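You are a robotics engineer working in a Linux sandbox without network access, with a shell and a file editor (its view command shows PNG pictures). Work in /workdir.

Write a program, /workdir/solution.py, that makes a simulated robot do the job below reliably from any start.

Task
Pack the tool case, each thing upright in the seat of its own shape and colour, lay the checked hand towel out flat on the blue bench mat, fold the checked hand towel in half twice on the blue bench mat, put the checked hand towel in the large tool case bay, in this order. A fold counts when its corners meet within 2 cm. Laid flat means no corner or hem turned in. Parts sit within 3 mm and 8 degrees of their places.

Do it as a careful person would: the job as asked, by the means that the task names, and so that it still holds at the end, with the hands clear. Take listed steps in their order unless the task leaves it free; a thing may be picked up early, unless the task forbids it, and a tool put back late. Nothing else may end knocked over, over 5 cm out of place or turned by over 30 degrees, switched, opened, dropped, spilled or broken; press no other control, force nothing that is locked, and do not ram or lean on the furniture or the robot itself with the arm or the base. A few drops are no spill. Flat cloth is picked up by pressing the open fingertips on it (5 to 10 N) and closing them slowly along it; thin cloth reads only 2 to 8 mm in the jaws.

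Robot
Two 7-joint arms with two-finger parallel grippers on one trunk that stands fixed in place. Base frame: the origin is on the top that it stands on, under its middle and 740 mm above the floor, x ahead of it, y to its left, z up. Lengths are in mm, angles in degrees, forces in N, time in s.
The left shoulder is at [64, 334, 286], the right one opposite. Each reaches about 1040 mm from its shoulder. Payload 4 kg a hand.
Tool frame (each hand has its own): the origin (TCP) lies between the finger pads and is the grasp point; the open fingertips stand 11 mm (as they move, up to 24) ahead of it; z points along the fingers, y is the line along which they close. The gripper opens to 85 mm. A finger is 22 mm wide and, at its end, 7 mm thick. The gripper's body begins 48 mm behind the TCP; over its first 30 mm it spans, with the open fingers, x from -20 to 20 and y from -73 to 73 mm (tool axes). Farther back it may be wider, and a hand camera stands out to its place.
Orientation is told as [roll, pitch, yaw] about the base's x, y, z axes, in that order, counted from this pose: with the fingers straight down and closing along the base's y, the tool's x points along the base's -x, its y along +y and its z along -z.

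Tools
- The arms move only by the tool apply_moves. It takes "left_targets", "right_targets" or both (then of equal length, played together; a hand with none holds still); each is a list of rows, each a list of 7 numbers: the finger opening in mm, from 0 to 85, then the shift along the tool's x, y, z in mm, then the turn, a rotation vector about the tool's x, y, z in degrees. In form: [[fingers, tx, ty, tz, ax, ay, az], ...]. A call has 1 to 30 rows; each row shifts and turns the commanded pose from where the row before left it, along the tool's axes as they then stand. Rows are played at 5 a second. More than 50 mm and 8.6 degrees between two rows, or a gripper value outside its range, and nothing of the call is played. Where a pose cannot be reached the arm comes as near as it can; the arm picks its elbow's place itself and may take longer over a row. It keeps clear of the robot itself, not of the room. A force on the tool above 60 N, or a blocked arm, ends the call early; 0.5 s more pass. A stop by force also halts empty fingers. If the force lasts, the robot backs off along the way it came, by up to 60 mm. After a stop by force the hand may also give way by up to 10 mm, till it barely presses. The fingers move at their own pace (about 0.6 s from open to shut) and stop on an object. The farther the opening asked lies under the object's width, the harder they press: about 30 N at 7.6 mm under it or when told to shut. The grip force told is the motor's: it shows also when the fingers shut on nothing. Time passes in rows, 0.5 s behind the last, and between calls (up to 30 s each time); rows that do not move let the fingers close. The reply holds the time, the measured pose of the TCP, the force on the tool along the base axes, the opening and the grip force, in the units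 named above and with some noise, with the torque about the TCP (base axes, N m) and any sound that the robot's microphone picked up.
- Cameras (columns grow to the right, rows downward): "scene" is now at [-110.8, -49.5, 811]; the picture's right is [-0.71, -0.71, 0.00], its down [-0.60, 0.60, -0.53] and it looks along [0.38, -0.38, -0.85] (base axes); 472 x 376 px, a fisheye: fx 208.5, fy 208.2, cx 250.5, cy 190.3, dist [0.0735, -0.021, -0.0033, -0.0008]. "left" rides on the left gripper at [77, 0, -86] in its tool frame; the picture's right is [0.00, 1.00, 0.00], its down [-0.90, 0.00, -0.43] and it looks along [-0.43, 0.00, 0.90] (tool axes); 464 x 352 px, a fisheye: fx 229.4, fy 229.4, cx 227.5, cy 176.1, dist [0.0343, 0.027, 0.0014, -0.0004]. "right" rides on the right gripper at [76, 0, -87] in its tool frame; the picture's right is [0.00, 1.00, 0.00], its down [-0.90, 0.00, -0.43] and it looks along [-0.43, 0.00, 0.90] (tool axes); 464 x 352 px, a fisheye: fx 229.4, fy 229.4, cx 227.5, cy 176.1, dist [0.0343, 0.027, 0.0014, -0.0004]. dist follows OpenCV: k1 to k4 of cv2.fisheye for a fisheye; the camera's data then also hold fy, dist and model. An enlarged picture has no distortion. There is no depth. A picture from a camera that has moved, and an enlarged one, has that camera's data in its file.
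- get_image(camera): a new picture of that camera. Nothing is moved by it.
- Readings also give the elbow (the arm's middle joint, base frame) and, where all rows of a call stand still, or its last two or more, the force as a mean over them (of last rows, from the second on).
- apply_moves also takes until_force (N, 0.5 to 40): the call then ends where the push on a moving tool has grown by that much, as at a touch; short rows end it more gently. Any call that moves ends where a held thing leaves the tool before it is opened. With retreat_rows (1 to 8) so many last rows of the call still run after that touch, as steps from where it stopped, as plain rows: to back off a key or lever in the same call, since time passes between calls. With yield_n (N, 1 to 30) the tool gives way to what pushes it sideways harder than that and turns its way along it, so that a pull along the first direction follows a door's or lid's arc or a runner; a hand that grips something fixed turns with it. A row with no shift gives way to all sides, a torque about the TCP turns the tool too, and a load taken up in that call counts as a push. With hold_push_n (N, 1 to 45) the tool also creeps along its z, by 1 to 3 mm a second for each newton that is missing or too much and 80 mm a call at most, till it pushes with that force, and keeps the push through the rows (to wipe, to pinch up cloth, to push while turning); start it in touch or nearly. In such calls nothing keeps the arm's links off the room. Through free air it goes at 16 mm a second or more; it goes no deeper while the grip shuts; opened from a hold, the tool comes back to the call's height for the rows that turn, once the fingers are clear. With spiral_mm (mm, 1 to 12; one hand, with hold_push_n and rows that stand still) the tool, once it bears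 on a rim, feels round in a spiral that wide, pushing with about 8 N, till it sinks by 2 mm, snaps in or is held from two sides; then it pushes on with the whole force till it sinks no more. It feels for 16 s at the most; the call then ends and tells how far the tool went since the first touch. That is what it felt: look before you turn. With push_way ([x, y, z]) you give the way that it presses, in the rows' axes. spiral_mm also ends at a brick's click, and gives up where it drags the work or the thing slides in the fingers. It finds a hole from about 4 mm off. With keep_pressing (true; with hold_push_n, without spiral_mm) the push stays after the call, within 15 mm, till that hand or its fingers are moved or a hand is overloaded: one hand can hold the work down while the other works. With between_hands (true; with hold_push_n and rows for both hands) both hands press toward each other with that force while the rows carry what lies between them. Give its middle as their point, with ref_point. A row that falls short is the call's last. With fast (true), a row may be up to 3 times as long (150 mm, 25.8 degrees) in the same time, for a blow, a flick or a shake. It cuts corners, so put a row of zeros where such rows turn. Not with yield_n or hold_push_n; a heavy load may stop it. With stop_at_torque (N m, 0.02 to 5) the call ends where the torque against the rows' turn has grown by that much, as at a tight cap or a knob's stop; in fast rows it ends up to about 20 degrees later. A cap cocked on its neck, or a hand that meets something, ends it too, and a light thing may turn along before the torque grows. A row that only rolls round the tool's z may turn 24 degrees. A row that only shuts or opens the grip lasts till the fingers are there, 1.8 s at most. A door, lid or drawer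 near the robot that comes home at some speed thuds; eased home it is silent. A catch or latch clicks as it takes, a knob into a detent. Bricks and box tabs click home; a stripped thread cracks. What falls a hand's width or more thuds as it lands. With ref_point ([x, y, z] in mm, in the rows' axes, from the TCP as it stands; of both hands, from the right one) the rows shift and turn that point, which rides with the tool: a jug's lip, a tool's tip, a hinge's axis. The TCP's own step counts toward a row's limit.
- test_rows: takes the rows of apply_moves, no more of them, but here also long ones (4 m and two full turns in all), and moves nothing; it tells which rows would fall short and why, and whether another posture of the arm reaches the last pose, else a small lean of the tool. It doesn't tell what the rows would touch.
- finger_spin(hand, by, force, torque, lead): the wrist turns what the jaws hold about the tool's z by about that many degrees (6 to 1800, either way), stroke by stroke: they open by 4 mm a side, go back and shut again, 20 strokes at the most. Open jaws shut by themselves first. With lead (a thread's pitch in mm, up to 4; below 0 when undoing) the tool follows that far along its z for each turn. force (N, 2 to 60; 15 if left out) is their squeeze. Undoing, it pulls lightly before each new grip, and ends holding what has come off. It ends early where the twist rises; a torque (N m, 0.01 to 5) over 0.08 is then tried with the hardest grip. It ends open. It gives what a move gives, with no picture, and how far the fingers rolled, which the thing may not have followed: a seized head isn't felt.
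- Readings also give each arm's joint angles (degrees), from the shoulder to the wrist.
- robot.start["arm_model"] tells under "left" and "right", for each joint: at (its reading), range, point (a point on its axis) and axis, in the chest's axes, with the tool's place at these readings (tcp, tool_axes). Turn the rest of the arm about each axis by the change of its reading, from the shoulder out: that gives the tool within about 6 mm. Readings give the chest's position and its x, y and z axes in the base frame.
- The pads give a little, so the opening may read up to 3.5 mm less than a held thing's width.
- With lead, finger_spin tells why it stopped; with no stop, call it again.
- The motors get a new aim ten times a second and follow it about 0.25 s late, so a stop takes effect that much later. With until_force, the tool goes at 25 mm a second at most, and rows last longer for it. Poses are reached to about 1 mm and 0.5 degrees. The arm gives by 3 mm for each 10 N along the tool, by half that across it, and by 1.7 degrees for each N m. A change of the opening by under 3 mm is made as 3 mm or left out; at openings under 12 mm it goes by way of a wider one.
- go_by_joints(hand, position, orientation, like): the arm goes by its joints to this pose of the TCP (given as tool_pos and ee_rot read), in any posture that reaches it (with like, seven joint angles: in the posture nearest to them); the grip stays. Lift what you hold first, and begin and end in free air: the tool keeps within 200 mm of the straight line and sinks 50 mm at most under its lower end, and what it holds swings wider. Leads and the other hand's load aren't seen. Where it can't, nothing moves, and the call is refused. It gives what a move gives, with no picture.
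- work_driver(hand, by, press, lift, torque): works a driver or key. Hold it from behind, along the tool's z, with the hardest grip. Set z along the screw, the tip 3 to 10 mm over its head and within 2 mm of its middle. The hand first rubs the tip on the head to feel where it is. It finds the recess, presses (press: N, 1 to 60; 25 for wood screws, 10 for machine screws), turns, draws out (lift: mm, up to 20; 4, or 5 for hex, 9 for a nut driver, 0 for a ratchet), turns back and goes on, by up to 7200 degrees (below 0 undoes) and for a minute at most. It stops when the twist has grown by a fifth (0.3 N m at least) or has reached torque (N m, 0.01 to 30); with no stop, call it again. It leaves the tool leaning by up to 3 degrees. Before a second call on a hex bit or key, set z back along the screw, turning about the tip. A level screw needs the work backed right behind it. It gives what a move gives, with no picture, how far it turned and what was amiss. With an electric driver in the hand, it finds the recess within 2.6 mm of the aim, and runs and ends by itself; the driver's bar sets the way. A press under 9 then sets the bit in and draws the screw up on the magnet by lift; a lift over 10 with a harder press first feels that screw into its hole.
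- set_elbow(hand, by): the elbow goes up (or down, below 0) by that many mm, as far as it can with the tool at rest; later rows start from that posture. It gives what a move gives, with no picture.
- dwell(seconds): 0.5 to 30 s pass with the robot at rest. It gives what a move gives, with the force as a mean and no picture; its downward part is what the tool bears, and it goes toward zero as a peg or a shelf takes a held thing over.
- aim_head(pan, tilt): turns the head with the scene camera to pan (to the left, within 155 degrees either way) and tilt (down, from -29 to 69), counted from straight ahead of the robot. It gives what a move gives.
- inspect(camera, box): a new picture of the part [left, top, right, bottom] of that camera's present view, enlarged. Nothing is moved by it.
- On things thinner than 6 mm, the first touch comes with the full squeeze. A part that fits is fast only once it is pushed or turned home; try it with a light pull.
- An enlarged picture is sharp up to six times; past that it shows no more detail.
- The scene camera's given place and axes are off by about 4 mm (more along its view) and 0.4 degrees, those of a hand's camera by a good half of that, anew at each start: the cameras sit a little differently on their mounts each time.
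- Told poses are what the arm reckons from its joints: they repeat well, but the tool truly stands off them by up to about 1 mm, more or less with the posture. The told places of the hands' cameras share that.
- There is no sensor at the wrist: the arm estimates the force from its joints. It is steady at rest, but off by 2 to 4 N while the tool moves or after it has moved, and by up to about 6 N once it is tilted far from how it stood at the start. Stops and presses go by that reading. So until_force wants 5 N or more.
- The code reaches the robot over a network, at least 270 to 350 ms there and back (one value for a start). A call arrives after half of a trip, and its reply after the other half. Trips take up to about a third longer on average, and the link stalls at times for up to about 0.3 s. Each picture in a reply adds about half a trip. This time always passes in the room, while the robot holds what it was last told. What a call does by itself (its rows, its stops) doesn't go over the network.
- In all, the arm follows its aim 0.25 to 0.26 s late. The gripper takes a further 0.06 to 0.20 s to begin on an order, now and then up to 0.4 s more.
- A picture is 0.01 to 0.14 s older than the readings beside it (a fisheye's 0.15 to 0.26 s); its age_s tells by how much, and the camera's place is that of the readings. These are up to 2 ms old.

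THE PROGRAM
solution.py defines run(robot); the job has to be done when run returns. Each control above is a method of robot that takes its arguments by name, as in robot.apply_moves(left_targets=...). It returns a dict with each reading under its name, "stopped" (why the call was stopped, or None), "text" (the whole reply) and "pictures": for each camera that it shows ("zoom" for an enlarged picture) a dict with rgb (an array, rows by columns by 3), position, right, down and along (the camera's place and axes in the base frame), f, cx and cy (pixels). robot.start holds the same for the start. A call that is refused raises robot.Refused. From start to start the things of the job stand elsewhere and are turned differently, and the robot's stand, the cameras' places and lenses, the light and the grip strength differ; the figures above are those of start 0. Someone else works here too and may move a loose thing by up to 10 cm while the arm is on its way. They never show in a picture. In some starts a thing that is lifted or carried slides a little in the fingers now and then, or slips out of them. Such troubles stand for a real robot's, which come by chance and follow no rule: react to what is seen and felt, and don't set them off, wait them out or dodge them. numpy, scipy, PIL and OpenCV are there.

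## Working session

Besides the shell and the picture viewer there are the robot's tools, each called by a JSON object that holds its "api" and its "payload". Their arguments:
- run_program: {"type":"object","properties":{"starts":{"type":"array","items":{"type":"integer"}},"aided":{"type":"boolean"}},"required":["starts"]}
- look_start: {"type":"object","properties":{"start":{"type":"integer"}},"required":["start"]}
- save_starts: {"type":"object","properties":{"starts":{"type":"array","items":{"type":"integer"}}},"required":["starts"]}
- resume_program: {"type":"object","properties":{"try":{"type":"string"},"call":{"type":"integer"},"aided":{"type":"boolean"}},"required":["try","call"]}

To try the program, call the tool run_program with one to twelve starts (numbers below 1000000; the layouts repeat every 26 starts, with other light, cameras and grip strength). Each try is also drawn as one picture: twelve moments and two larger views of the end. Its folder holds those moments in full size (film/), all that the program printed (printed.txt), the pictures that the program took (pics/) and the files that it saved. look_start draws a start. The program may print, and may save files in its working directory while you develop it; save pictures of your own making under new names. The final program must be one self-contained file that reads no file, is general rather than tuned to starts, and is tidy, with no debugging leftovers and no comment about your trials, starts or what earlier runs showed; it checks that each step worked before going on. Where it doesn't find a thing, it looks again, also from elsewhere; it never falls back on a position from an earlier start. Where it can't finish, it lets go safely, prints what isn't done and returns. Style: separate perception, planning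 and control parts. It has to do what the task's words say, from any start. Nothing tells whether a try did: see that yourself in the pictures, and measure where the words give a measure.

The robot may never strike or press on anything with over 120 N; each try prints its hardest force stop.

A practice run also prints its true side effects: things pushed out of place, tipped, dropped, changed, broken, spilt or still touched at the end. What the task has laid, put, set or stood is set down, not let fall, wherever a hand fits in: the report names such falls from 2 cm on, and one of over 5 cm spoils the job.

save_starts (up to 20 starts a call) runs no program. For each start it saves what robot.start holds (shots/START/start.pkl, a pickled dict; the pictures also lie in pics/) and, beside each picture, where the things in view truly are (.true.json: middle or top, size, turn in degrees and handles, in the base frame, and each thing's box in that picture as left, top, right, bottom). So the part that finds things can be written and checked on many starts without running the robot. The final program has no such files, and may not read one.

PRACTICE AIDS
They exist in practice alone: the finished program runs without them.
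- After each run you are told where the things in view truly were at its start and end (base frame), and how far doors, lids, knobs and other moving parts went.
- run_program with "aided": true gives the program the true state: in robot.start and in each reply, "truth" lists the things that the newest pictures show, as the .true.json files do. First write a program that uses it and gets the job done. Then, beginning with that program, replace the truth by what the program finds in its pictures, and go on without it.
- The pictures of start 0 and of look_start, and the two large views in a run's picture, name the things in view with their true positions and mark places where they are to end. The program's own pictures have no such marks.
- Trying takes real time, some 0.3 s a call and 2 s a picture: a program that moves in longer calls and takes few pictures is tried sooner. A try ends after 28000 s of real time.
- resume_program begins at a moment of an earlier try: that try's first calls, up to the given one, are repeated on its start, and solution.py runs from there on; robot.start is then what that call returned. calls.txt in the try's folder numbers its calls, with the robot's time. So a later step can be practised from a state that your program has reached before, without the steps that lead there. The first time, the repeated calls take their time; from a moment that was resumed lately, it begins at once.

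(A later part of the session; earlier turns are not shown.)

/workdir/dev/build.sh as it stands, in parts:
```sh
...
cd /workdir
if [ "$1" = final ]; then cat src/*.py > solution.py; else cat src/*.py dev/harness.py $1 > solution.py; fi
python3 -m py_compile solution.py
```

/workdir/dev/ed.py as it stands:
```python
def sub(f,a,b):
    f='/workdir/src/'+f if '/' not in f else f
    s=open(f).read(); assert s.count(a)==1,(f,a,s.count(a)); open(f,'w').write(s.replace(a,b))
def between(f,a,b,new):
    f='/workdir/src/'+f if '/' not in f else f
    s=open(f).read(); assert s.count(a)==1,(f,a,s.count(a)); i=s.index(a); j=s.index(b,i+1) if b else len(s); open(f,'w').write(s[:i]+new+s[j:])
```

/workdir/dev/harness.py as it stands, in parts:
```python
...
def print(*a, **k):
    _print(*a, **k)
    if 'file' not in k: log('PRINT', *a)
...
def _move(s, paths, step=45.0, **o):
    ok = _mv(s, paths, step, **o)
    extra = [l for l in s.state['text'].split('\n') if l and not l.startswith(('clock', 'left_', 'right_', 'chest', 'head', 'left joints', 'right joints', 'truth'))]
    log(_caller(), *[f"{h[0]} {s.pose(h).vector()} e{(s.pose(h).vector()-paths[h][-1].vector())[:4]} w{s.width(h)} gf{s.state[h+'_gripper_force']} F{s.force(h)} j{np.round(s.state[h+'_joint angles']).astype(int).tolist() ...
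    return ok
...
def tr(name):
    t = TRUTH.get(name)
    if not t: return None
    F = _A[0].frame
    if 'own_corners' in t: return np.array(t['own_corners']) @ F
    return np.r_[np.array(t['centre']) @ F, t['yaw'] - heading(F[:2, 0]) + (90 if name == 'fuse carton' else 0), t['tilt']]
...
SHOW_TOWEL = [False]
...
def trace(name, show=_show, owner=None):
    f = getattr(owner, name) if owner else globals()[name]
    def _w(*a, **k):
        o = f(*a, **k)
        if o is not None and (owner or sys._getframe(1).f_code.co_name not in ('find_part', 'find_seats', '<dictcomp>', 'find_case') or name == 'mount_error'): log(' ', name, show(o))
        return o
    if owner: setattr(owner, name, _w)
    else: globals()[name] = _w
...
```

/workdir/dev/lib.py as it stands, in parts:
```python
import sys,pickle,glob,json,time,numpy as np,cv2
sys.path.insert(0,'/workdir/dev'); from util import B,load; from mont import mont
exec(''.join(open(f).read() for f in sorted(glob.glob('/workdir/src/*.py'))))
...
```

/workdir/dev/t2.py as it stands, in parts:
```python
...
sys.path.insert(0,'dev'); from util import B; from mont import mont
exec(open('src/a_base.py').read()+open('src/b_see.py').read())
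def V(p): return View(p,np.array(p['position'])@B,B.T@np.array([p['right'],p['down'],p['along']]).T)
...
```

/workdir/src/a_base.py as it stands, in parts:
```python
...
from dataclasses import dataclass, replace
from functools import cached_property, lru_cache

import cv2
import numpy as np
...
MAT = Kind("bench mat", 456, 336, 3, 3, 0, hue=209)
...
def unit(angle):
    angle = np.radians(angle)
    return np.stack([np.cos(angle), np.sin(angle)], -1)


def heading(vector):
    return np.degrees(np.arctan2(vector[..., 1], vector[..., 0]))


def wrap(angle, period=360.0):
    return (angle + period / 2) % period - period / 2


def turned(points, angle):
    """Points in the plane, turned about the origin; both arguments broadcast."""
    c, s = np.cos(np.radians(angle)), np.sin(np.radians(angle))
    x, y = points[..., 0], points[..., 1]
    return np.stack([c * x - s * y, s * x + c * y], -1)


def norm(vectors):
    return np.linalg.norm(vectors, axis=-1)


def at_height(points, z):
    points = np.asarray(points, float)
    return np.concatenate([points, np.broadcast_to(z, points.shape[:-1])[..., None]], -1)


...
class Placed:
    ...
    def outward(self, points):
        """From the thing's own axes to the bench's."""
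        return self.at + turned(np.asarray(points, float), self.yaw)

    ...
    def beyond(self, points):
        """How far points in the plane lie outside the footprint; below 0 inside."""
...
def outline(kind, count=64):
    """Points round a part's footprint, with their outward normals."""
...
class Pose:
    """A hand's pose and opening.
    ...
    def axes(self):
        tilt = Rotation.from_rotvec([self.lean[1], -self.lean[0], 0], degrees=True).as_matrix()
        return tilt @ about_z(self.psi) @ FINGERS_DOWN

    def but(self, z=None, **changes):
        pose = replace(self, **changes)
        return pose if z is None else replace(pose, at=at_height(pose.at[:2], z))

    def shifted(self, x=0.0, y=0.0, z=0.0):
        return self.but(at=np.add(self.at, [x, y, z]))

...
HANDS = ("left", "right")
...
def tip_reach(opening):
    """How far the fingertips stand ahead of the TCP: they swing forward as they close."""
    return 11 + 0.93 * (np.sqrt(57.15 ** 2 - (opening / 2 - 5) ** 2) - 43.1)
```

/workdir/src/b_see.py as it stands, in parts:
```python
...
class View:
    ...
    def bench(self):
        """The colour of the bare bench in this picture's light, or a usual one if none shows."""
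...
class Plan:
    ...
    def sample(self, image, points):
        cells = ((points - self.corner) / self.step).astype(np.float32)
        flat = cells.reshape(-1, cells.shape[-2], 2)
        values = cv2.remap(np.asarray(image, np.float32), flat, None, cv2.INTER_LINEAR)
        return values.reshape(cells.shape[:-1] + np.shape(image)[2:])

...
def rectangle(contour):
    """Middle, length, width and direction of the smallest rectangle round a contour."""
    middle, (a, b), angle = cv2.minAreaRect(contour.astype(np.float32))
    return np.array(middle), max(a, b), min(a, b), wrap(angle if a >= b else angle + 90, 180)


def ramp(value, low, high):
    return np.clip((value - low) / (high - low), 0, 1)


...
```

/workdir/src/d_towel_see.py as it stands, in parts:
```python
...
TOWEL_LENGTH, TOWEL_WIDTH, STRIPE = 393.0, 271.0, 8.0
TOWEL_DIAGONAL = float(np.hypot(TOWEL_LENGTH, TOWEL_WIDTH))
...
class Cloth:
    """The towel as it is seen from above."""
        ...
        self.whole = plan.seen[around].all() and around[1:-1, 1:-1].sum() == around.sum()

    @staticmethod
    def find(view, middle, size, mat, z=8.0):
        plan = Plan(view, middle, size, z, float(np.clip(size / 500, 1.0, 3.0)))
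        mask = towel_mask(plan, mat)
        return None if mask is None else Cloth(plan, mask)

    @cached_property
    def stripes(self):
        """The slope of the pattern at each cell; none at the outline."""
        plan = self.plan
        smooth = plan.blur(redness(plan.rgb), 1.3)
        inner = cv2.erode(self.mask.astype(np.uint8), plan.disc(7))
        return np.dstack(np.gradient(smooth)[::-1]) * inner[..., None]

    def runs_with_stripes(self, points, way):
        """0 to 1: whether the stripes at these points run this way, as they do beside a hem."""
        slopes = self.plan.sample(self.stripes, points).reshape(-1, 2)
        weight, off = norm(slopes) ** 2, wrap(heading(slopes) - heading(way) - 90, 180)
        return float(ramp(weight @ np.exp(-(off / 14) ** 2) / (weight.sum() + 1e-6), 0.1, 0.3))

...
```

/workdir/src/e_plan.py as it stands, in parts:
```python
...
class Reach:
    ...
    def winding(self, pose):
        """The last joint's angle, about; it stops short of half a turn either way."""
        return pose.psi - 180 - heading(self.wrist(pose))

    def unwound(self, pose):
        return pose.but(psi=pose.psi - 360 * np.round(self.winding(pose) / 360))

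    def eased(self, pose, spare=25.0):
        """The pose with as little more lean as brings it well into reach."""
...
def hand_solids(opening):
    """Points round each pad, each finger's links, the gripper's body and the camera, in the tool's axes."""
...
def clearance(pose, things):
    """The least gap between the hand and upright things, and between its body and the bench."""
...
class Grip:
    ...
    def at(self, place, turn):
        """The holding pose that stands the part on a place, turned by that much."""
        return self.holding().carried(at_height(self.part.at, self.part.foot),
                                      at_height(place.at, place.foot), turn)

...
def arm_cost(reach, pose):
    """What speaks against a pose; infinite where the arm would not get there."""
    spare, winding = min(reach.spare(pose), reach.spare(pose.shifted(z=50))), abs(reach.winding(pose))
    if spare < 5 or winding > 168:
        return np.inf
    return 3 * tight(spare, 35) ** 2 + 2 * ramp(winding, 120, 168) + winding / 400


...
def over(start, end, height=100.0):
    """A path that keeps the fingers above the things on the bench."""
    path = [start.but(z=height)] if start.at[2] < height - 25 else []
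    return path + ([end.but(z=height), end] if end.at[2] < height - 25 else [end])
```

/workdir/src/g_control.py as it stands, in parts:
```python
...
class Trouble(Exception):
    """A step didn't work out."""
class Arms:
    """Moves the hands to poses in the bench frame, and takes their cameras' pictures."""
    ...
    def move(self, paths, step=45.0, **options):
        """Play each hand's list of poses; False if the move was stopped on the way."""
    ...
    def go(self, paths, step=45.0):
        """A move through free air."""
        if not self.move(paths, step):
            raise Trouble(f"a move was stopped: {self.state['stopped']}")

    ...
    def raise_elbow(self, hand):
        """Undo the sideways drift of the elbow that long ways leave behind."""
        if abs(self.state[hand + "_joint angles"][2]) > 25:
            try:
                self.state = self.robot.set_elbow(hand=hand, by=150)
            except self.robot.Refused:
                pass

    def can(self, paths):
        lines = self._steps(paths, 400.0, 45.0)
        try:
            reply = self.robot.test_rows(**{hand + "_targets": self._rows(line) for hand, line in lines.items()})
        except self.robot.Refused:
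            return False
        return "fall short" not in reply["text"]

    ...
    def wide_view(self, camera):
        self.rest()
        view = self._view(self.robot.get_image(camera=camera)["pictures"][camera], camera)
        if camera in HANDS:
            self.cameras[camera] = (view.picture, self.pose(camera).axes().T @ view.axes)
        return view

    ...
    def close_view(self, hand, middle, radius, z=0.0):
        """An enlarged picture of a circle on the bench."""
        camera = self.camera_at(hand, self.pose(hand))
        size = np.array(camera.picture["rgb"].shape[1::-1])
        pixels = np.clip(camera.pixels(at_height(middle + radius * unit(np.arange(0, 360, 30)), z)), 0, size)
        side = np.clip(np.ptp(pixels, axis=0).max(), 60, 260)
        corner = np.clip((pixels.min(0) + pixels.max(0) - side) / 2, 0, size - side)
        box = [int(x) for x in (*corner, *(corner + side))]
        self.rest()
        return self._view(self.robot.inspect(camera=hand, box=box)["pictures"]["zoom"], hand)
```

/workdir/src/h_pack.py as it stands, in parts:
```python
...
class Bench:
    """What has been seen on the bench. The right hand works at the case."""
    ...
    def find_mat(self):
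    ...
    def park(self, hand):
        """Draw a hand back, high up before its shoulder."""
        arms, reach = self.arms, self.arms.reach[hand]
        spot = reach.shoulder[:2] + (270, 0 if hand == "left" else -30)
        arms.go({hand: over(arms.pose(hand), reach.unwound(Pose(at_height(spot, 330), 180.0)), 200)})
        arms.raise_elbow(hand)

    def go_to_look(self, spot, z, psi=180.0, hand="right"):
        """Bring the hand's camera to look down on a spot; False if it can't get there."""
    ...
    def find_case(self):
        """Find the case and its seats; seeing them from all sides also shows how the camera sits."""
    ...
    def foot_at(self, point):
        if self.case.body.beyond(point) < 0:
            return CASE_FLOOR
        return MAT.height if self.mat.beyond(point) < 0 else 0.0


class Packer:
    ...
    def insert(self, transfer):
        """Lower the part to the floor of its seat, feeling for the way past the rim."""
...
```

View /workdir/view/a.png

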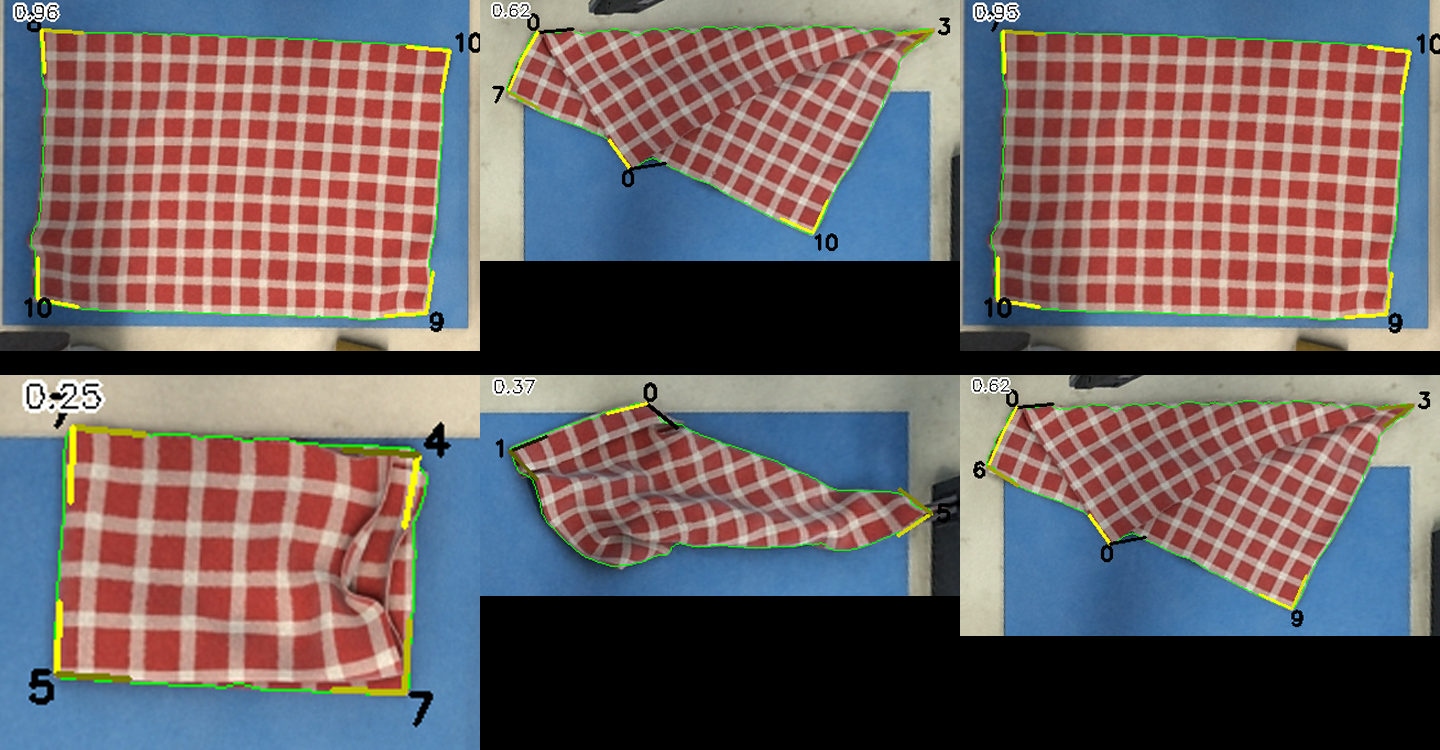

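```bash
cd /workdir && cat > src/f_towel_plan.py <<'E'


# =============================================================================
# Planning: where to pinch the towel, and how to lay it
# =============================================================================

PINCH_OPENING, PINCH_DEPTH = 36.0, 13.0
ALONG, ACROSS = np.eye(2)


@dataclass(eq=False)
class Pinch:
    """A place to gather the cloth, the way that the gathered ridge runs, and the tip that it goes by."""
    at: np.ndarray
    ridge: float
    tip: Tip = None


@dataclass(eq=False)
class Hold:
    """One or two pinches to hang the towel from; body is the way in which it lies from them."""
    name: str
    pinches: list
    body: np.ndarray
    drop: float
    worth: float


def corner_pinch(tip):
    return Pinch(tip.at + tip.inward * np.interp(tip.angle, (50, 110), (26, 18)), heading(tip.inward), tip)


def hem_pinch(cloth, tip, along, body, inset):
    """A pinch on a hem, this far from a tip, with the outer finger just off the cloth."""
    depths = np.arange(-25.0, 30.0)
    line = tip.at + inset * along + np.outer(depths, body)
    on = cloth.covers(line)
    return Pinch(line[np.argmax(on) if on.any() else 25] + PINCH_DEPTH * body, heading(along), tip)


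def holds(cloth):
    """The ways to pick the towel up that should open it further, the most promising first."""
    found = []
    for a, b in permutations(cloth.tips, 2):
        gap, way = norm(b.at - a.at), unit(heading(b.at - a.at))
        side = np.argmax(a.sides @ way)
        body = turned(way, 90) * np.sign(a.sides[1 - side] @ turned(way, 90))
        if -35 < gap - TOWEL_LENGTH < 18 and a.sides[side] @ way > 0.93 and a.sure >= b.sure:
            hem = cloth.hem_between(a.at, b.at, body)
            if a.sure * hem > 0.15:
                pinches = [hem_pinch(cloth, a, way, body, 20), hem_pinch(cloth, b, -way, body, 20)]
                found.append(Hold("long hem", pinches, body, TOWEL_WIDTH, 1.5 + a.sure + hem + b.sure))
        if gap > TOWEL_LENGTH + 22 and way[0] > 0:
            worth = 1.5 + ramp(gap, TOWEL_LENGTH, TOWEL_DIAGONAL) + (a.sure + b.sure) / 4
            found.append(Hold("diagonal", [corner_pinch(a), corner_pinch(b)], turned(way, 90), 230.0, worth))
    for tip in cloth.tips:
        worth = tip.sure + norm(tip.at - cloth.middle) / 500 + 0.2 * ramp(tip.angle, 120, 70)
        found.append(Hold("corner", [corner_pinch(tip)], tip.inward, TOWEL_DIAGONAL, worth))
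    return sorted(found, key=lambda hold: -hold.worth)


def laying(end, trailing, drop, steps=4):
    """Poses that let hanging cloth down along a slope, so that it trails flat behind the hand."""
    return [end.shifted(*(trailing * share * (drop + 20)), share * drop) for share in np.linspace(1, 0, steps + 1)]
E
cat > src/i_towel.py <<'E'


# =============================================================================
# The job: spreading, folding and stowing the towel
# =============================================================================

class TowelHands:
    """Looks at the towel, pinches it and lets it go."""

    def __init__(self, bench):
        self.bench, self.arms = bench, bench.arms
        self.last = None
        self.far_side = bench.mat.at[1] + MAT.width / 2 + 150

    def find(self):
        """Find the towel in a wide picture, from over the mat or from beside it."""
        mat = self.bench.mat
        for offset in ((230, 200), (60, 100), (230, -100), (400, 200), (-100, 200)):
            if self.bench.go_to_look(mat.outward(offset), 350):
                cloth = Cloth.find(self.arms.wide_view("right"), mat.outward([100, 70]), 900, mat)
                if cloth and cloth.spread > 0.08:
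                    return cloth.middle, 200.0
        raise Trouble("the towel is not to be seen")

    def look(self, middle=None, radius=280.0):
        """The whole towel from above, with the hands out of the way."""
        self.bench.park("left")
        for _ in range(4):
            if middle is None:
                middle, radius = self.find()
            spot = np.minimum(middle, [np.inf, self.far_side - 110])
            cloth = None
            if self.bench.go_to_look(spot, 340, 270 if radius > 220 else 180):
                view = self.arms.close_view("right", middle, radius + 20)
                cloth = Cloth.find(view, middle, 2 * radius + 120, self.bench.mat)
            if cloth and cloth.whole:
                self.far_side = max(self.far_side, cloth.outline[:, 1].max() - 40)
                return cloth
            middle, radius = (cloth.middle, min(300.0, radius + 60)) if cloth else (None, None)
        raise Trouble("the towel can't be seen whole")

    def pinch_pose(self, at, ridge):
        z = self.bench.foot_at(at) + tip_reach(PINCH_OPENING) + 2
        return Pose(at_height(at, z), ridge, grip=PINCH_OPENING)

    def has_room(self, pose):
        points = pose.at + np.vstack(hand_solids(PINCH_OPENING)) @ pose.axes().T
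        return max(points[:, 1].max(), pose.at[1] + 60) < self.far_side and clearance(pose, [self.bench.case.body]) > 3

    def hover(self, poses):
        paths = {hand: [pose.but(z=110)] for hand, pose in poses.items()}
        self.arms.go(paths)
        for hand in poses:
            self.arms.raise_elbow(hand)

    def correction(self, hand, tip):
        """How far a tip lies from where it was seen before, by a look from close by."""
        view = self.arms.close_view(hand, tip.at, 75)
        cloth = Cloth.find(view, tip.at, 200, self.bench.mat)
        shifts = [other.at - tip.at for other in cloth.tips if other.inward @ tip.inward > 0.7] if cloth else []
        shift = min(shifts, key=norm, default=None)
        if shift is not None and norm(shift) < 22:
            return shift
        if cloth and norm(cloth.outline - tip.at).min() < 12:
            return np.zeros(2)
        raise Trouble("it is not where it was")

    def pinch(self, poses):
        """Press the open fingertips on the cloth and close them along it."""
        arms = self.arms
        arms.go({hand: [pose.shifted(z=25)] for hand, pose in poses.items()})
        arms.move({hand: [pose] for hand, pose in poses.items()}, 8.0)
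        rows = {hand: [arms.pose(hand)] * 4 + [arms.pose(hand).but(grip=0)] * 3 for hand in poses}
        arms.move(rows, hold_push_n=7)
        self.still_holding(poses)

    def still_holding(self, hands):
        if any(self.arms.width(hand) < 0.8 for hand in hands):
            raise Trouble("the fingers hold no cloth")

    def release(self, hands):
        opened = {hand: self.arms.pose(hand).but(grip=PINCH_OPENING + 6) for hand in hands}
        self.arms.move({hand: [pose, pose.shifted(z=30), pose.but(z=max(pose.at[2] + 30, 110))]
                        for hand, pose in opened.items()}, 25.0)


class Spreader:
    """Opens the towel out by hanging it from its corners and laying it down again."""

    def __init__(self, hands):
        self.hands, self.bench, self.arms = hands, hands.bench, hands.arms

    def run(self):
        cloth = self.hands.look()
        for _ in range(16):
            if cloth.lies_flat() and cloth.lies_on(self.bench.mat):
                return cloth
            try:
                hold, poses, paths = self.plan(cloth)
                self.carry_out(hold, poses, paths)
            except Trouble as trouble:
                print(f"towel: {trouble}")
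                self.hands.release(HANDS)
            cloth = self.hands.look(self.bench.mat.outward([0, 110]))
        raise Trouble("it won't lie flat")

    def ends(self, hold, pinches):
        """Where the pinches are to be set down, and the way in which the towel then trails from them."""
        mat = self.bench.mat
        if len(pinches) == 1:
            return [mat.outward([-205, 135])], ALONG
        span = pinches[1].at - pinches[0].at
        trailing = ACROSS * np.sign(hold.body @ turned(span, 90))
        row = 15 - trailing[1] * (TOWEL_WIDTH / 2 - PINCH_DEPTH) if hold.name == "long hem" else 15
        return [mat.outward([side * norm(span) / 2, row]) for side in (-1, 1)], trailing

    def path(self, hand, pose, end, turn, trailing, drop):
        """From the pinch up till the towel hangs free, round to the slope, and down it."""
        held, reach = pose.but(grip=0), self.arms.reach[hand]
        last = held.but(at=at_height(end, MAT.height + tip_reach(0) + 4), psi=pose.psi + turn)
        slope = laying(last, trailing, drop)
        room = self.hands.far_side - 70
        slope = [p.but(at=np.minimum(p.at, [np.inf, room, np.inf])) for p in slope]
        rise = [held.shifted(z=40), held.but(z=0.6 * drop)]
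        return [reach.eased(p, 15.0) for p in rise + slope]

    def plan(self, cloth):
        """The most promising hold that the arms can make, with its poses and paths."""
        for hold in holds(cloth):
            pinches = sorted(hold.pinches, key=lambda pinch: pinch.at @ [1, -0.5])
            hold = replace(hold, pinches=pinches)
            ends, trailing = self.ends(hold, pinches)
            turn = wrap(heading(trailing) - heading(hold.body))
            poses, paths = {}, {}
            for hand, pinch, end in zip(HANDS[-len(pinches):], pinches, ends):
                reach, options = self.arms.reach[hand], []
                for flip in (0, 180):
                    pose = reach.unwound(self.hands.pinch_pose(pinch.at, pinch.ridge + flip))
                    path = self.path(hand, pose, end, turn, trailing, hold.drop)
                    cost = max(arm_cost(reach, pose), *(abs(reach.winding(p)) / 100 for p in path))
                    if cost < np.inf and self.hands.has_room(pose) and all(abs(reach.winding(p)) < 168 for p in path):
                        options.append((cost, pose, path))
                if options:
                    _, poses[hand], paths[hand] = min(options, key=lambda option: option[0])
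            if len(poses) == len(pinches) and self.arms.can(
                    {hand: [poses[hand].but(z=110), poses[hand]] + paths[hand] for hand in poses}):
                return hold, poses, paths
        raise Trouble("no hold on it is in reach")

    def carry_out(self, hold, poses, paths):
        hands = self.hands
        hands.hover(poses)
        shifts = {hand: hands.correction(hand, pinch.tip) for hand, pinch in zip(poses, hold.pinches)}
        hands.pinch({hand: pose.shifted(*shifts[hand]) for hand, pose in poses.items()})
        self.arms.go({hand: path[:3] for hand, path in paths.items()}, 35.0)
        hands.still_holding(poses)
        self.arms.go({hand: path[3:] for hand, path in paths.items()}, 28.0)
        hands.release(poses)
E
python3 - <<'E'
import sys; sys.path.insert(0,'/workdir/dev')
from ed import *
sub('a_base.py','from functools import cached_property, lru_cache\n','from functools import cached_property, lru_cache\nfrom itertools import permutations\n')
sub('d_towel_see.py','''    @cached_property
    def stripes(self):''','''    def covers(self, points):
        return self.plan.sample(self.mask, points) > 0.5

    def lies_flat(self):
        """Whether the outline is the towel's full rectangle, with no corner or hem turned in."""
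        middle, length, width, yaw = rectangle(self.outline)
        local = turned(self.outline - middle, -yaw)
        corners = np.array([[-1, -1], [1, -1], [1, 1], [-1, 1]]) * [length / 2, width / 2]
        missing = max(norm(local - corner).min() for corner in corners)
        return self.spread > 0.94 and missing < 18 and length > TOWEL_LENGTH - 10 and width > TOWEL_WIDTH - 10

    def lies_on(self, mat):
        return mat.beyond(self.outline).max() < 0

    @cached_property
    def stripes(self):''')
sub('d_towel_see.py','''    @cached_property
    def tips(self):''','''    def hem_between(self, start, end, inward):
        """How much of the way between two points the stripes run along it."""
        line = np.linspace(start, end, 120)
        band = line + np.arange(4.0, 34.0, 2.0)[:, None, None] * inward
        return np.mean([self.runs_with_stripes(part, end - start) for part in np.split(band, 6, axis=1)])

    @cached_property
    def tips(self):''')
sub('h_pack.py','''        spot = reach.shoulder[:2] + (270, 0 if hand == "left" else -30)
        arms.go({hand: over(arms.pose(hand), reach.unwound(Pose(at_height(spot, 330), 180.0)), 200)})
''','''        spot = at_height(reach.shoulder[:2] + (260, 20 if hand == "left" else -30), 330)
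        if norm(arms.pose(hand).at - spot) > 10:
            arms.go({hand: over(arms.pose(hand), reach.unwound(Pose(spot, 180.0, grip=arms.grip[hand])), 100)})
''')
sub('g_control.py','side = np.clip(np.ptp(pixels, axis=0).max(), 60, 260)','side = np.clip(np.ptp(pixels, axis=0).max(), 60, 320)')
sub('/workdir/dev/harness.py','''j{np.round(s.state[h+'_joint angles']).astype(int).tolist()}"''','''j{np.round(s.state[h+'_joint angles']).astype(int).tolist()} el{(np.array(s.state[h+'_elbow'])@s.frame)[1]:.0f}"''')
E
cat > dev/towel_trace.py <<'E'
SHOW_TOWEL[0]=True
trace('plan',lambda o:f"{o[0].name} worth {o[0].worth:.2f} "+' '.join(f"{p.at} s{p.tip.sure:.1f} dtrue {norm(tr('checked hand towel')[:,:2]-p.tip.at).min() if TRUTH else -1:.0f}" for p in o[0].pinches)+f" body {o[0].body}",Spreader)
trace('look',lambda c:f"spread {c.spread:.2f} flat {c.lies_flat()} rect {np.hstack(rectangle(c.outline))}",TowelHands)
trace('correction',lambda s:s,TowelHands)
E
cat > dev/tail_flat.py <<'E'
def dev(robot):
    arms=Arms(robot); bench=Bench(arms); bench.find_mat(); bench.park('left'); bench.find_case()
    hands=TowelHands(bench); c=Spreader(hands).run(); print('flat',c.spread,TRUTH['checked hand towel']['lies_open'])
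E
sed -i 's#dev/harness.py \$1#dev/harness.py dev/towel_trace.py $1#' dev/build.sh
sed -i 's/for _ in range(16):/for _ in range(7):/' src/i_towel.py; dev/build.sh dev/tail_flat.py
```

```text
(no output)
```

{"api": "run_program", "payload": {"starts": [0,1,2,3,4,5], "aided": true}}

```text
start 0: the program ran to its end; ended at 242 s after 152 calls; force stops 0; side effects: none; picture: runs/020_start0/film.png
truly, at the start (base frame, mm): solder reel middle [179.0, -442.0, 15.0], turned -141.0 degrees; signal finder middle [254.0, -512.0, 17.0], turned 32.0 degrees; flux tin middle [318.0, -644.0, 11.0], turned -67.0 degrees; aerial splitter middle [394.0, -606.0, 14.0], turned -60.0 degrees; fuse carton middle [450.0, -668.0, 12.0], turned -24.0 degrees; tape roll middle [467.0, -747.0, 10.0], turned -41.0 degrees; meter battery middle [501.0, -810.0, 9.0], turned -27.0 degrees; power adaptor middle [587.0, -825.0, 23.0], turned 40.0 degrees; checked hand towel middle [729.0, -229.0, 20.0], its own corners [[720.0, -305.0, 1.0], [607.0, -207.0, 2.0], [681.0, -145.0, 23.0], [842.0, -226.0, 1.0]], 26% lying open; blue bench mat top [332.0, -269.0, 3.0], turned -45.0 degrees; large tool case bay top [552.0, -530.0, 5.0], turned -45.0 degrees
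truly, at the end (base frame, mm): solder reel middle [179.0, -442.0, 15.0], turned -141.0 degrees; signal finder middle [254.0, -512.0, 17.0], turned 32.0 degrees; flux tin middle [318.0, -644.0, 11.0], turned -67.0 degrees; aerial splitter middle [394.0, -606.0, 14.0], turned -60.0 degrees; fuse carton middle [450.0, -668.0, 12.0], turned -24.0 degrees; tape roll middle [467.0, -747.0, 10.0], turned -41.0 degrees; meter battery middle [501.0, -810.0, 9.0], turned -27.0 degrees; power adaptor middle [587.0, -825.0, 23.0], turned 40.0 degrees; checked hand towel middle [727.0, -227.0, 20.0], its own corners [[714.0, -304.0, 1.0], [620.0, -175.0, 2.0], [679.0, -149.0, 17.0], [842.0, -226.0, 1.0]], 27% lying open; blue bench mat top [332.0, -269.0, 3.0], turned -45.0 degrees; large tool case bay top [552.0, -530.0, 5.0], turned -45.0 degrees
towel: the fingers hold no cloth
towel: the fingers hold no cloth
towel: the fingers hold no cloth
towel: the fingers hold no cloth
towel: the fingers hold no cloth
towel: the fingers hold no cloth
towel: the fingers hold no cloth
Traceback (most recent call last):
  File "solution.py", line 1665, in run
    try: (globals().get('dev') or _run)(Spy(robot))
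         ~~~~~~~~~~~~~~~~~~~~~~~~~~~~~~^^^^^^^^^^^^
  File "solution.py", line 1675, in dev
    hands=TowelHands(bench); c=Spreader(hands).run(); print('flat',c.spread,TRUTH['checked hand towel']['lies_open'])
                               ~~~~~~~~~~~~~~~~~~~^^
  File "solution.py", line 1522, in run
    raise Trouble("it won't lie flat")
<run_path>.Trouble: it won't lie flat

start 1: the program ran to its end; ended at 223 s after 153 calls; force stops 0; side effects: none; picture: runs/020_start1/film.png
truly, at the start (base frame, mm): solder reel middle [183.0, -431.0, 15.0], turned -160.0 degrees; signal finder middle [272.0, -546.0, 17.0], turned 46.0 degrees; flux tin middle [234.0, -493.0, 11.0], turned 138.0 degrees; aerial splitter middle [393.0, -630.0, 14.0], turned 12.0 degrees; fuse carton middle [331.0, -584.0, 12.0], turned 70.0 degrees; tape roll middle [453.0, -687.0, 10.0], turned -71.0 degrees; meter battery middle [506.0, -786.0, 9.0], turned 42.0 degrees; power adaptor middle [582.0, -822.0, 23.0], turned 143.0 degrees; checked hand towel middle [736.0, -272.0, 18.0], its own corners [[732.0, -341.0, 1.0], [607.0, -272.0, 2.0], [673.0, -214.0, 22.0], [891.0, -256.0, 25.0]], 31% lying open; blue bench mat top [332.0, -269.0, 3.0], turned -45.0 degrees; large tool case bay top [552.0, -530.0, 5.0], turned -45.0 degrees; tool case middle [605.0, -583.0, 18.0], turned -45.0 degrees
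truly, at the end (base frame, mm): solder reel middle [183.0, -431.0, 15.0], turned -160.0 degrees; signal finder middle [272.0, -546.0, 17.0], turned 46.0 degrees; flux tin middle [234.0, -493.0, 11.0], turned 138.0 degrees; aerial splitter middle [393.0, -630.0, 14.0], turned 12.0 degrees; fuse carton middle [331.0, -584.0, 12.0], turned 70.0 degrees; tape roll middle [453.0, -687.0, 10.0], turned -71.0 degrees; meter battery middle [506.0, -786.0, 9.0], turned 42.0 degrees; power adaptor middle [582.0, -822.0, 23.0], turned 143.0 degrees; checked hand towel middle [735.0, -272.0, 18.0], its own corners [[732.0, -341.0, 1.0], [592.0, -275.0, 2.0], [672.0, -213.0, 24.0], [892.0, -256.0, 25.0]], 33% lying open; blue bench mat top [332.0, -269.0, 3.0], turned -45.0 degrees; large tool case bay top [552.0, -530.0, 5.0], turned -45.0 degrees
towel: the fingers hold no cloth
towel: the fingers hold no cloth
towel: the fingers hold no cloth
towel: the fingers hold no cloth
towel: the fingers hold no cloth
towel: the fingers hold no cloth
towel: the fingers hold no cloth
Traceback (most recent call last):
  File "solution.py", line 1665, in run
    try: (globals().get('dev') or _run)(Spy(robot))
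         ~~~~~~~~~~~~~~~~~~~~~~~~~~~~~~^^^^^^^^^^^^
  File "solution.py", line 1675, in dev
    hands=TowelHands(bench); c=Spreader(hands).run(); print('flat',c.spread,TRUTH['checked hand towel']['lies_open'])
                               ~~~~~~~~~~~~~~~~~~~^^
  File "solution.py", line 1522, in run
    raise Trouble("it won't lie flat")
<run_path>.Trouble: it won't lie flat

start 2: the program ran to its end; ended at 281 s after 151 calls; force stops 0; side effects: none; picture: runs/020_start2/film.png
truly, at the start (base frame, mm): solder reel middle [227.0, -470.0, 15.0], turned -146.0 degrees; signal finder middle [272.0, -550.0, 17.0], turned 72.0 degrees; flux tin middle [182.0, -400.0, 11.0], turned -103.0 degrees; aerial splitter middle [335.0, -629.0, 14.0], turned -76.0 degrees; fuse carton middle [445.0, -650.0, 12.0], turned -127.0 degrees; tape roll middle [431.0, -732.0, 10.0], turned -99.0 degrees; meter battery middle [526.0, -777.0, 9.0], turned -133.0 degrees; power adaptor middle [566.0, -833.0, 23.0], turned -47.0 degrees; checked hand towel middle [669.0, -272.0, 19.0], its own corners [[649.0, -323.0, 1.0], [561.0, -227.0, 2.0], [594.0, -211.0, 1.0], [771.0, -286.0, 1.0]], 21% lying open; blue bench mat top [332.0, -269.0, 3.0], turned -45.0 degrees; large tool case bay top [552.0, -530.0, 5.0], turned -45.0 degrees
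truly, at the end (base frame, mm): solder reel middle [227.0, -470.0, 15.0], turned -146.0 degrees; signal finder middle [272.0, -550.0, 17.0], turned 72.0 degrees; flux tin middle [182.0, -400.0, 11.0], turned -103.0 degrees; aerial splitter middle [335.0, -629.0, 14.0], turned -76.0 degrees; fuse carton middle [445.0, -650.0, 12.0], turned -127.0 degrees; tape roll middle [431.0, -732.0, 10.0], turned -99.0 degrees; meter battery middle [526.0, -777.0, 9.0], turned -133.0 degrees; power adaptor middle [566.0, -833.0, 23.0], turned -47.0 degrees; checked hand towel middle [402.0, -221.0, 12.0], its own corners [[487.0, -424.0, 5.0], [560.0, -188.0, 1.0], [191.0, -123.0, 24.0], [428.0, -144.0, 12.0]], 38% lying open; blue bench mat top [332.0, -269.0, 3.0], turned -45.0 degrees; large tool case bay top [552.0, -530.0, 5.0], turned -45.0 degrees
towel: the fingers hold no cloth
Traceback (most recent call last):
  File "solution.py", line 1665, in run
    try: (globals().get('dev') or _run)(Spy(robot))
         ~~~~~~~~~~~~~~~~~~~~~~~~~~~~~~^^^^^^^^^^^^
  File "solution.py", line 1675, in dev
    hands=TowelHands(bench); c=Spreader(hands).run(); print('flat',c.spread,TRUTH['checked hand towel']['lies_open'])
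                               ~~~~~~~~~~~~~~~~~~~^^
  File "solution.py", line 1522, in run
    raise Trouble("it won't lie flat")
<run_path>.Trouble: it won't lie flat

start 3: the program ran to its end; ended at 248 s after 161 calls; force stops 2, the hardest at 69 N; side effects: none; picture: runs/020_start3/film.png
truly, at the start (base frame, mm): solder reel middle [172.0, -413.0, 15.0], turned -13.0 degrees; signal finder middle [259.0, -521.0, 17.0], turned 127.0 degrees; flux tin middle [306.0, -597.0, 11.0], turned 53.0 degrees; aerial splitter middle [379.0, -615.0, 14.0], turned -105.0 degrees; fuse carton middle [410.0, -684.0, 12.0], turned -62.0 degrees; tape roll middle [449.0, -745.0, 10.0], turned -56.0 degrees; meter battery middle [540.0, -761.0, 9.0], turned 41.0 degrees; power adaptor middle [590.0, -827.0, 23.0], turned 50.0 degrees; checked hand towel middle [703.0, -238.0, 23.0], its own corners [[706.0, -314.0, 1.0], [574.0, -245.0, 2.0], [639.0, -192.0, 8.0], [803.0, -220.0, 1.0]], 23% lying open; blue bench mat top [332.0, -269.0, 3.0], turned -45.0 degrees; large tool case bay top [552.0, -530.0, 5.0], turned -45.0 degrees; tool case middle [605.0, -583.0, 18.0], turned -45.0 degrees
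truly, at the end (base frame, mm): solder reel middle [172.0, -413.0, 15.0], turned -13.0 degrees; signal finder middle [259.0, -521.0, 17.0], turned 127.0 degrees; flux tin middle [306.0, -597.0, 11.0], turned 53.0 degrees; aerial splitter middle [384.0, -646.0, 14.0], turned -102.0 degrees; tape roll middle [449.0, -745.0, 10.0], turned -56.0 degrees; meter battery middle [540.0, -761.0, 9.0], turned 41.0 degrees; power adaptor middle [590.0, -827.0, 23.0], turned 50.0 degrees; checked hand towel middle [312.0, -279.0, 13.0], its own corners [[392.0, -442.0, 44.0], [538.0, -282.0, 4.0], [201.0, -79.0, 4.0], [176.0, -177.0, 5.0]], 69% lying open; blue bench mat top [332.0, -269.0, 3.0], turned -45.0 degrees; large tool case bay top [472.0, -547.0, 26.0], turned -3.0 degrees
towel: the fingers hold no cloth
towel: a move was stopped: stopped in row 17 (right hand): the held thing left the tool; the commanded pose is now the measured one
towel: a move was stopped: stopped in row 16 (right hand): the force on the tool passed its limit at 69 N (the readings are from after the stop); the commanded pose is now the measured one
towel: it is not where it was
towel: it is not where it was
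towel: it is not where it was
Traceback (most recent call last):
  File "solution.py", line 1665, in run
    try: (globals().get('dev') or _run)(Spy(robot))
         ~~~~~~~~~~~~~~~~~~~~~~~~~~~~~~^^^^^^^^^^^^
  File "solution.py", line 1675, in dev
    hands=TowelHands(bench); c=Spreader(hands).run(); print('flat',c.spread,TRUTH['checked hand towel']['lies_open'])
                               ~~~~~~~~~~~~~~~~~~~^^
  File "solution.py", line 1522, in run
    raise Trouble("it won't lie flat")
<run_path>.Trouble: it won't lie flat

start 4: the program ran to its end; ended at 304 s after 157 calls; force stops 0; side effects: none; picture: runs/020_start4/film.png
truly, at the start (base frame, mm): solder reel middle [238.0, -555.0, 15.0], turned 25.0 degrees; signal finder middle [226.0, -458.0, 17.0], turned 139.0 degrees; flux tin middle [379.0, -594.0, 11.0], turned 162.0 degrees; aerial splitter middle [161.0, -483.0, 14.0], turned 138.0 degrees; fuse carton middle [413.0, -667.0, 12.0], turned 30.0 degrees; tape roll middle [446.0, -738.0, 10.0], turned -50.0 degrees; meter battery middle [519.0, -757.0, 9.0], turned 53.0 degrees; power adaptor middle [572.0, -847.0, 23.0], turned 123.0 degrees; checked hand towel middle [736.0, -211.0, 25.0], its own corners [[736.0, -271.0, 1.0], [607.0, -192.0, 2.0], [699.0, -164.0, 23.0], [861.0, -225.0, 52.0]], 21% lying open; blue bench mat top [332.0, -269.0, 3.0], turned -45.0 degrees; large tool case bay top [552.0, -530.0, 5.0], turned -45.0 degrees
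truly, at the end (base frame, mm): signal finder middle [226.0, -458.0, 17.0], turned 139.0 degrees; flux tin middle [379.0, -594.0, 11.0], turned 162.0 degrees; aerial splitter middle [161.0, -483.0, 14.0], turned 138.0 degrees; fuse carton middle [413.0, -667.0, 12.0], turned 30.0 degrees; tape roll middle [446.0, -738.0, 10.0], turned -50.0 degrees; meter battery middle [519.0, -757.0, 9.0], turned 53.0 degrees; power adaptor middle [572.0, -847.0, 23.0], turned 123.0 degrees; checked hand towel middle [394.0, -221.0, 8.0], its own corners [[496.0, -427.0, 19.0], [551.0, -176.0, 6.0], [172.0, -109.0, 13.0], [436.0, -72.0, 1.0]], 55% lying open; blue bench mat top [332.0, -269.0, 3.0], turned -45.0 degrees; large tool case bay top [552.0, -530.0, 5.0], turned -45.0 degrees
Traceback (most recent call last):
  File "solution.py", line 1665, in run
    try: (globals().get('dev') or _run)(Spy(robot))
         ~~~~~~~~~~~~~~~~~~~~~~~~~~~~~~^^^^^^^^^^^^
  File "solution.py", line 1675, in dev
    hands=TowelHands(bench); c=Spreader(hands).run(); print('flat',c.spread,TRUTH['checked hand towel']['lies_open'])
                               ~~~~~~~~~~~~~~~~~~~^^
  File "solution.py", line 1522, in run
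    raise Trouble("it won't lie flat")
<run_path>.Trouble: it won't lie flat

start 5: the program ran to its end; ended at 240 s after 158 calls; force stops 0; side effects: none; picture: runs/020_start5/film.png
truly, at the start (base frame, mm): solder reel middle [184.0, -495.0, 15.0], turned 69.0 degrees; signal finder middle [256.0, -540.0, 17.0], turned 43.0 degrees; flux tin middle [287.0, -605.0, 11.0], turned -20.0 degrees; aerial splitter middle [351.0, -658.0, 14.0], turned 45.0 degrees; fuse carton middle [383.0, -687.0, 12.0], turned 138.0 degrees; tape roll middle [455.0, -695.0, 10.0], turned -132.0 degrees; meter battery middle [491.0, -750.0, 9.0], turned 70.0 degrees; power adaptor middle [558.0, -808.0, 23.0], turned 44.0 degrees; checked hand towel middle [696.0, -190.0, 22.0], its own corners [[689.0, -255.0, 1.0], [564.0, -183.0, 2.0], [660.0, -127.0, 1.0], [811.0, -204.0, 1.0]], 27% lying open; blue bench mat top [332.0, -269.0, 3.0], turned -45.0 degrees; large tool case bay top [552.0, -530.0, 5.0], turned -45.0 degrees
truly, at the end (base frame, mm): solder reel middle [184.0, -495.0, 15.0], turned 69.0 degrees; signal finder middle [256.0, -540.0, 17.0], turned 43.0 degrees; flux tin middle [287.0, -605.0, 11.0], turned -20.0 degrees; aerial splitter middle [351.0, -658.0, 14.0], turned 45.0 degrees; fuse carton middle [383.0, -687.0, 12.0], turned 138.0 degrees; tape roll middle [455.0, -695.0, 10.0], turned -132.0 degrees; meter battery middle [491.0, -750.0, 9.0], turned 70.0 degrees; power adaptor middle [558.0, -808.0, 23.0], turned 44.0 degrees; checked hand towel middle [693.0, -190.0, 22.0], its own corners [[675.0, -260.0, 1.0], [557.0, -163.0, 2.0], [660.0, -127.0, 1.0], [811.0, -204.0, 1.0]], 28% lying open; blue bench mat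 top [332.0, -269.0, 3.0], turned -45.0 degrees; large tool case bay top [552.0, -530.0, 5.0], turned -45.0 degrees
towel: the fingers hold no cloth
towel: the fingers hold no cloth
towel: the fingers hold no cloth
towel: the fingers hold no cloth
towel: the fingers hold no cloth
towel: the fingers hold no cloth
towel: the fingers hold no cloth
Traceback (most recent call last):
  File "solution.py", line 1665, in run
    try: (globals().get('dev') or _run)(Spy(robot))
         ~~~~~~~~~~~~~~~~~~~~~~~~~~~~~~^^^^^^^^^^^^
  File "solution.py", line 1675, in dev
    hands=TowelHands(bench); c=Spreader(hands).run(); print('flat',c.spread,TRUTH['checked hand towel']['lies_open'])
                               ~~~~~~~~~~~~~~~~~~~^^
  File "solution.py", line 1522, in run
    raise Trouble("it won't lie flat")
<run_path>.Trouble: it won't lie flat
```

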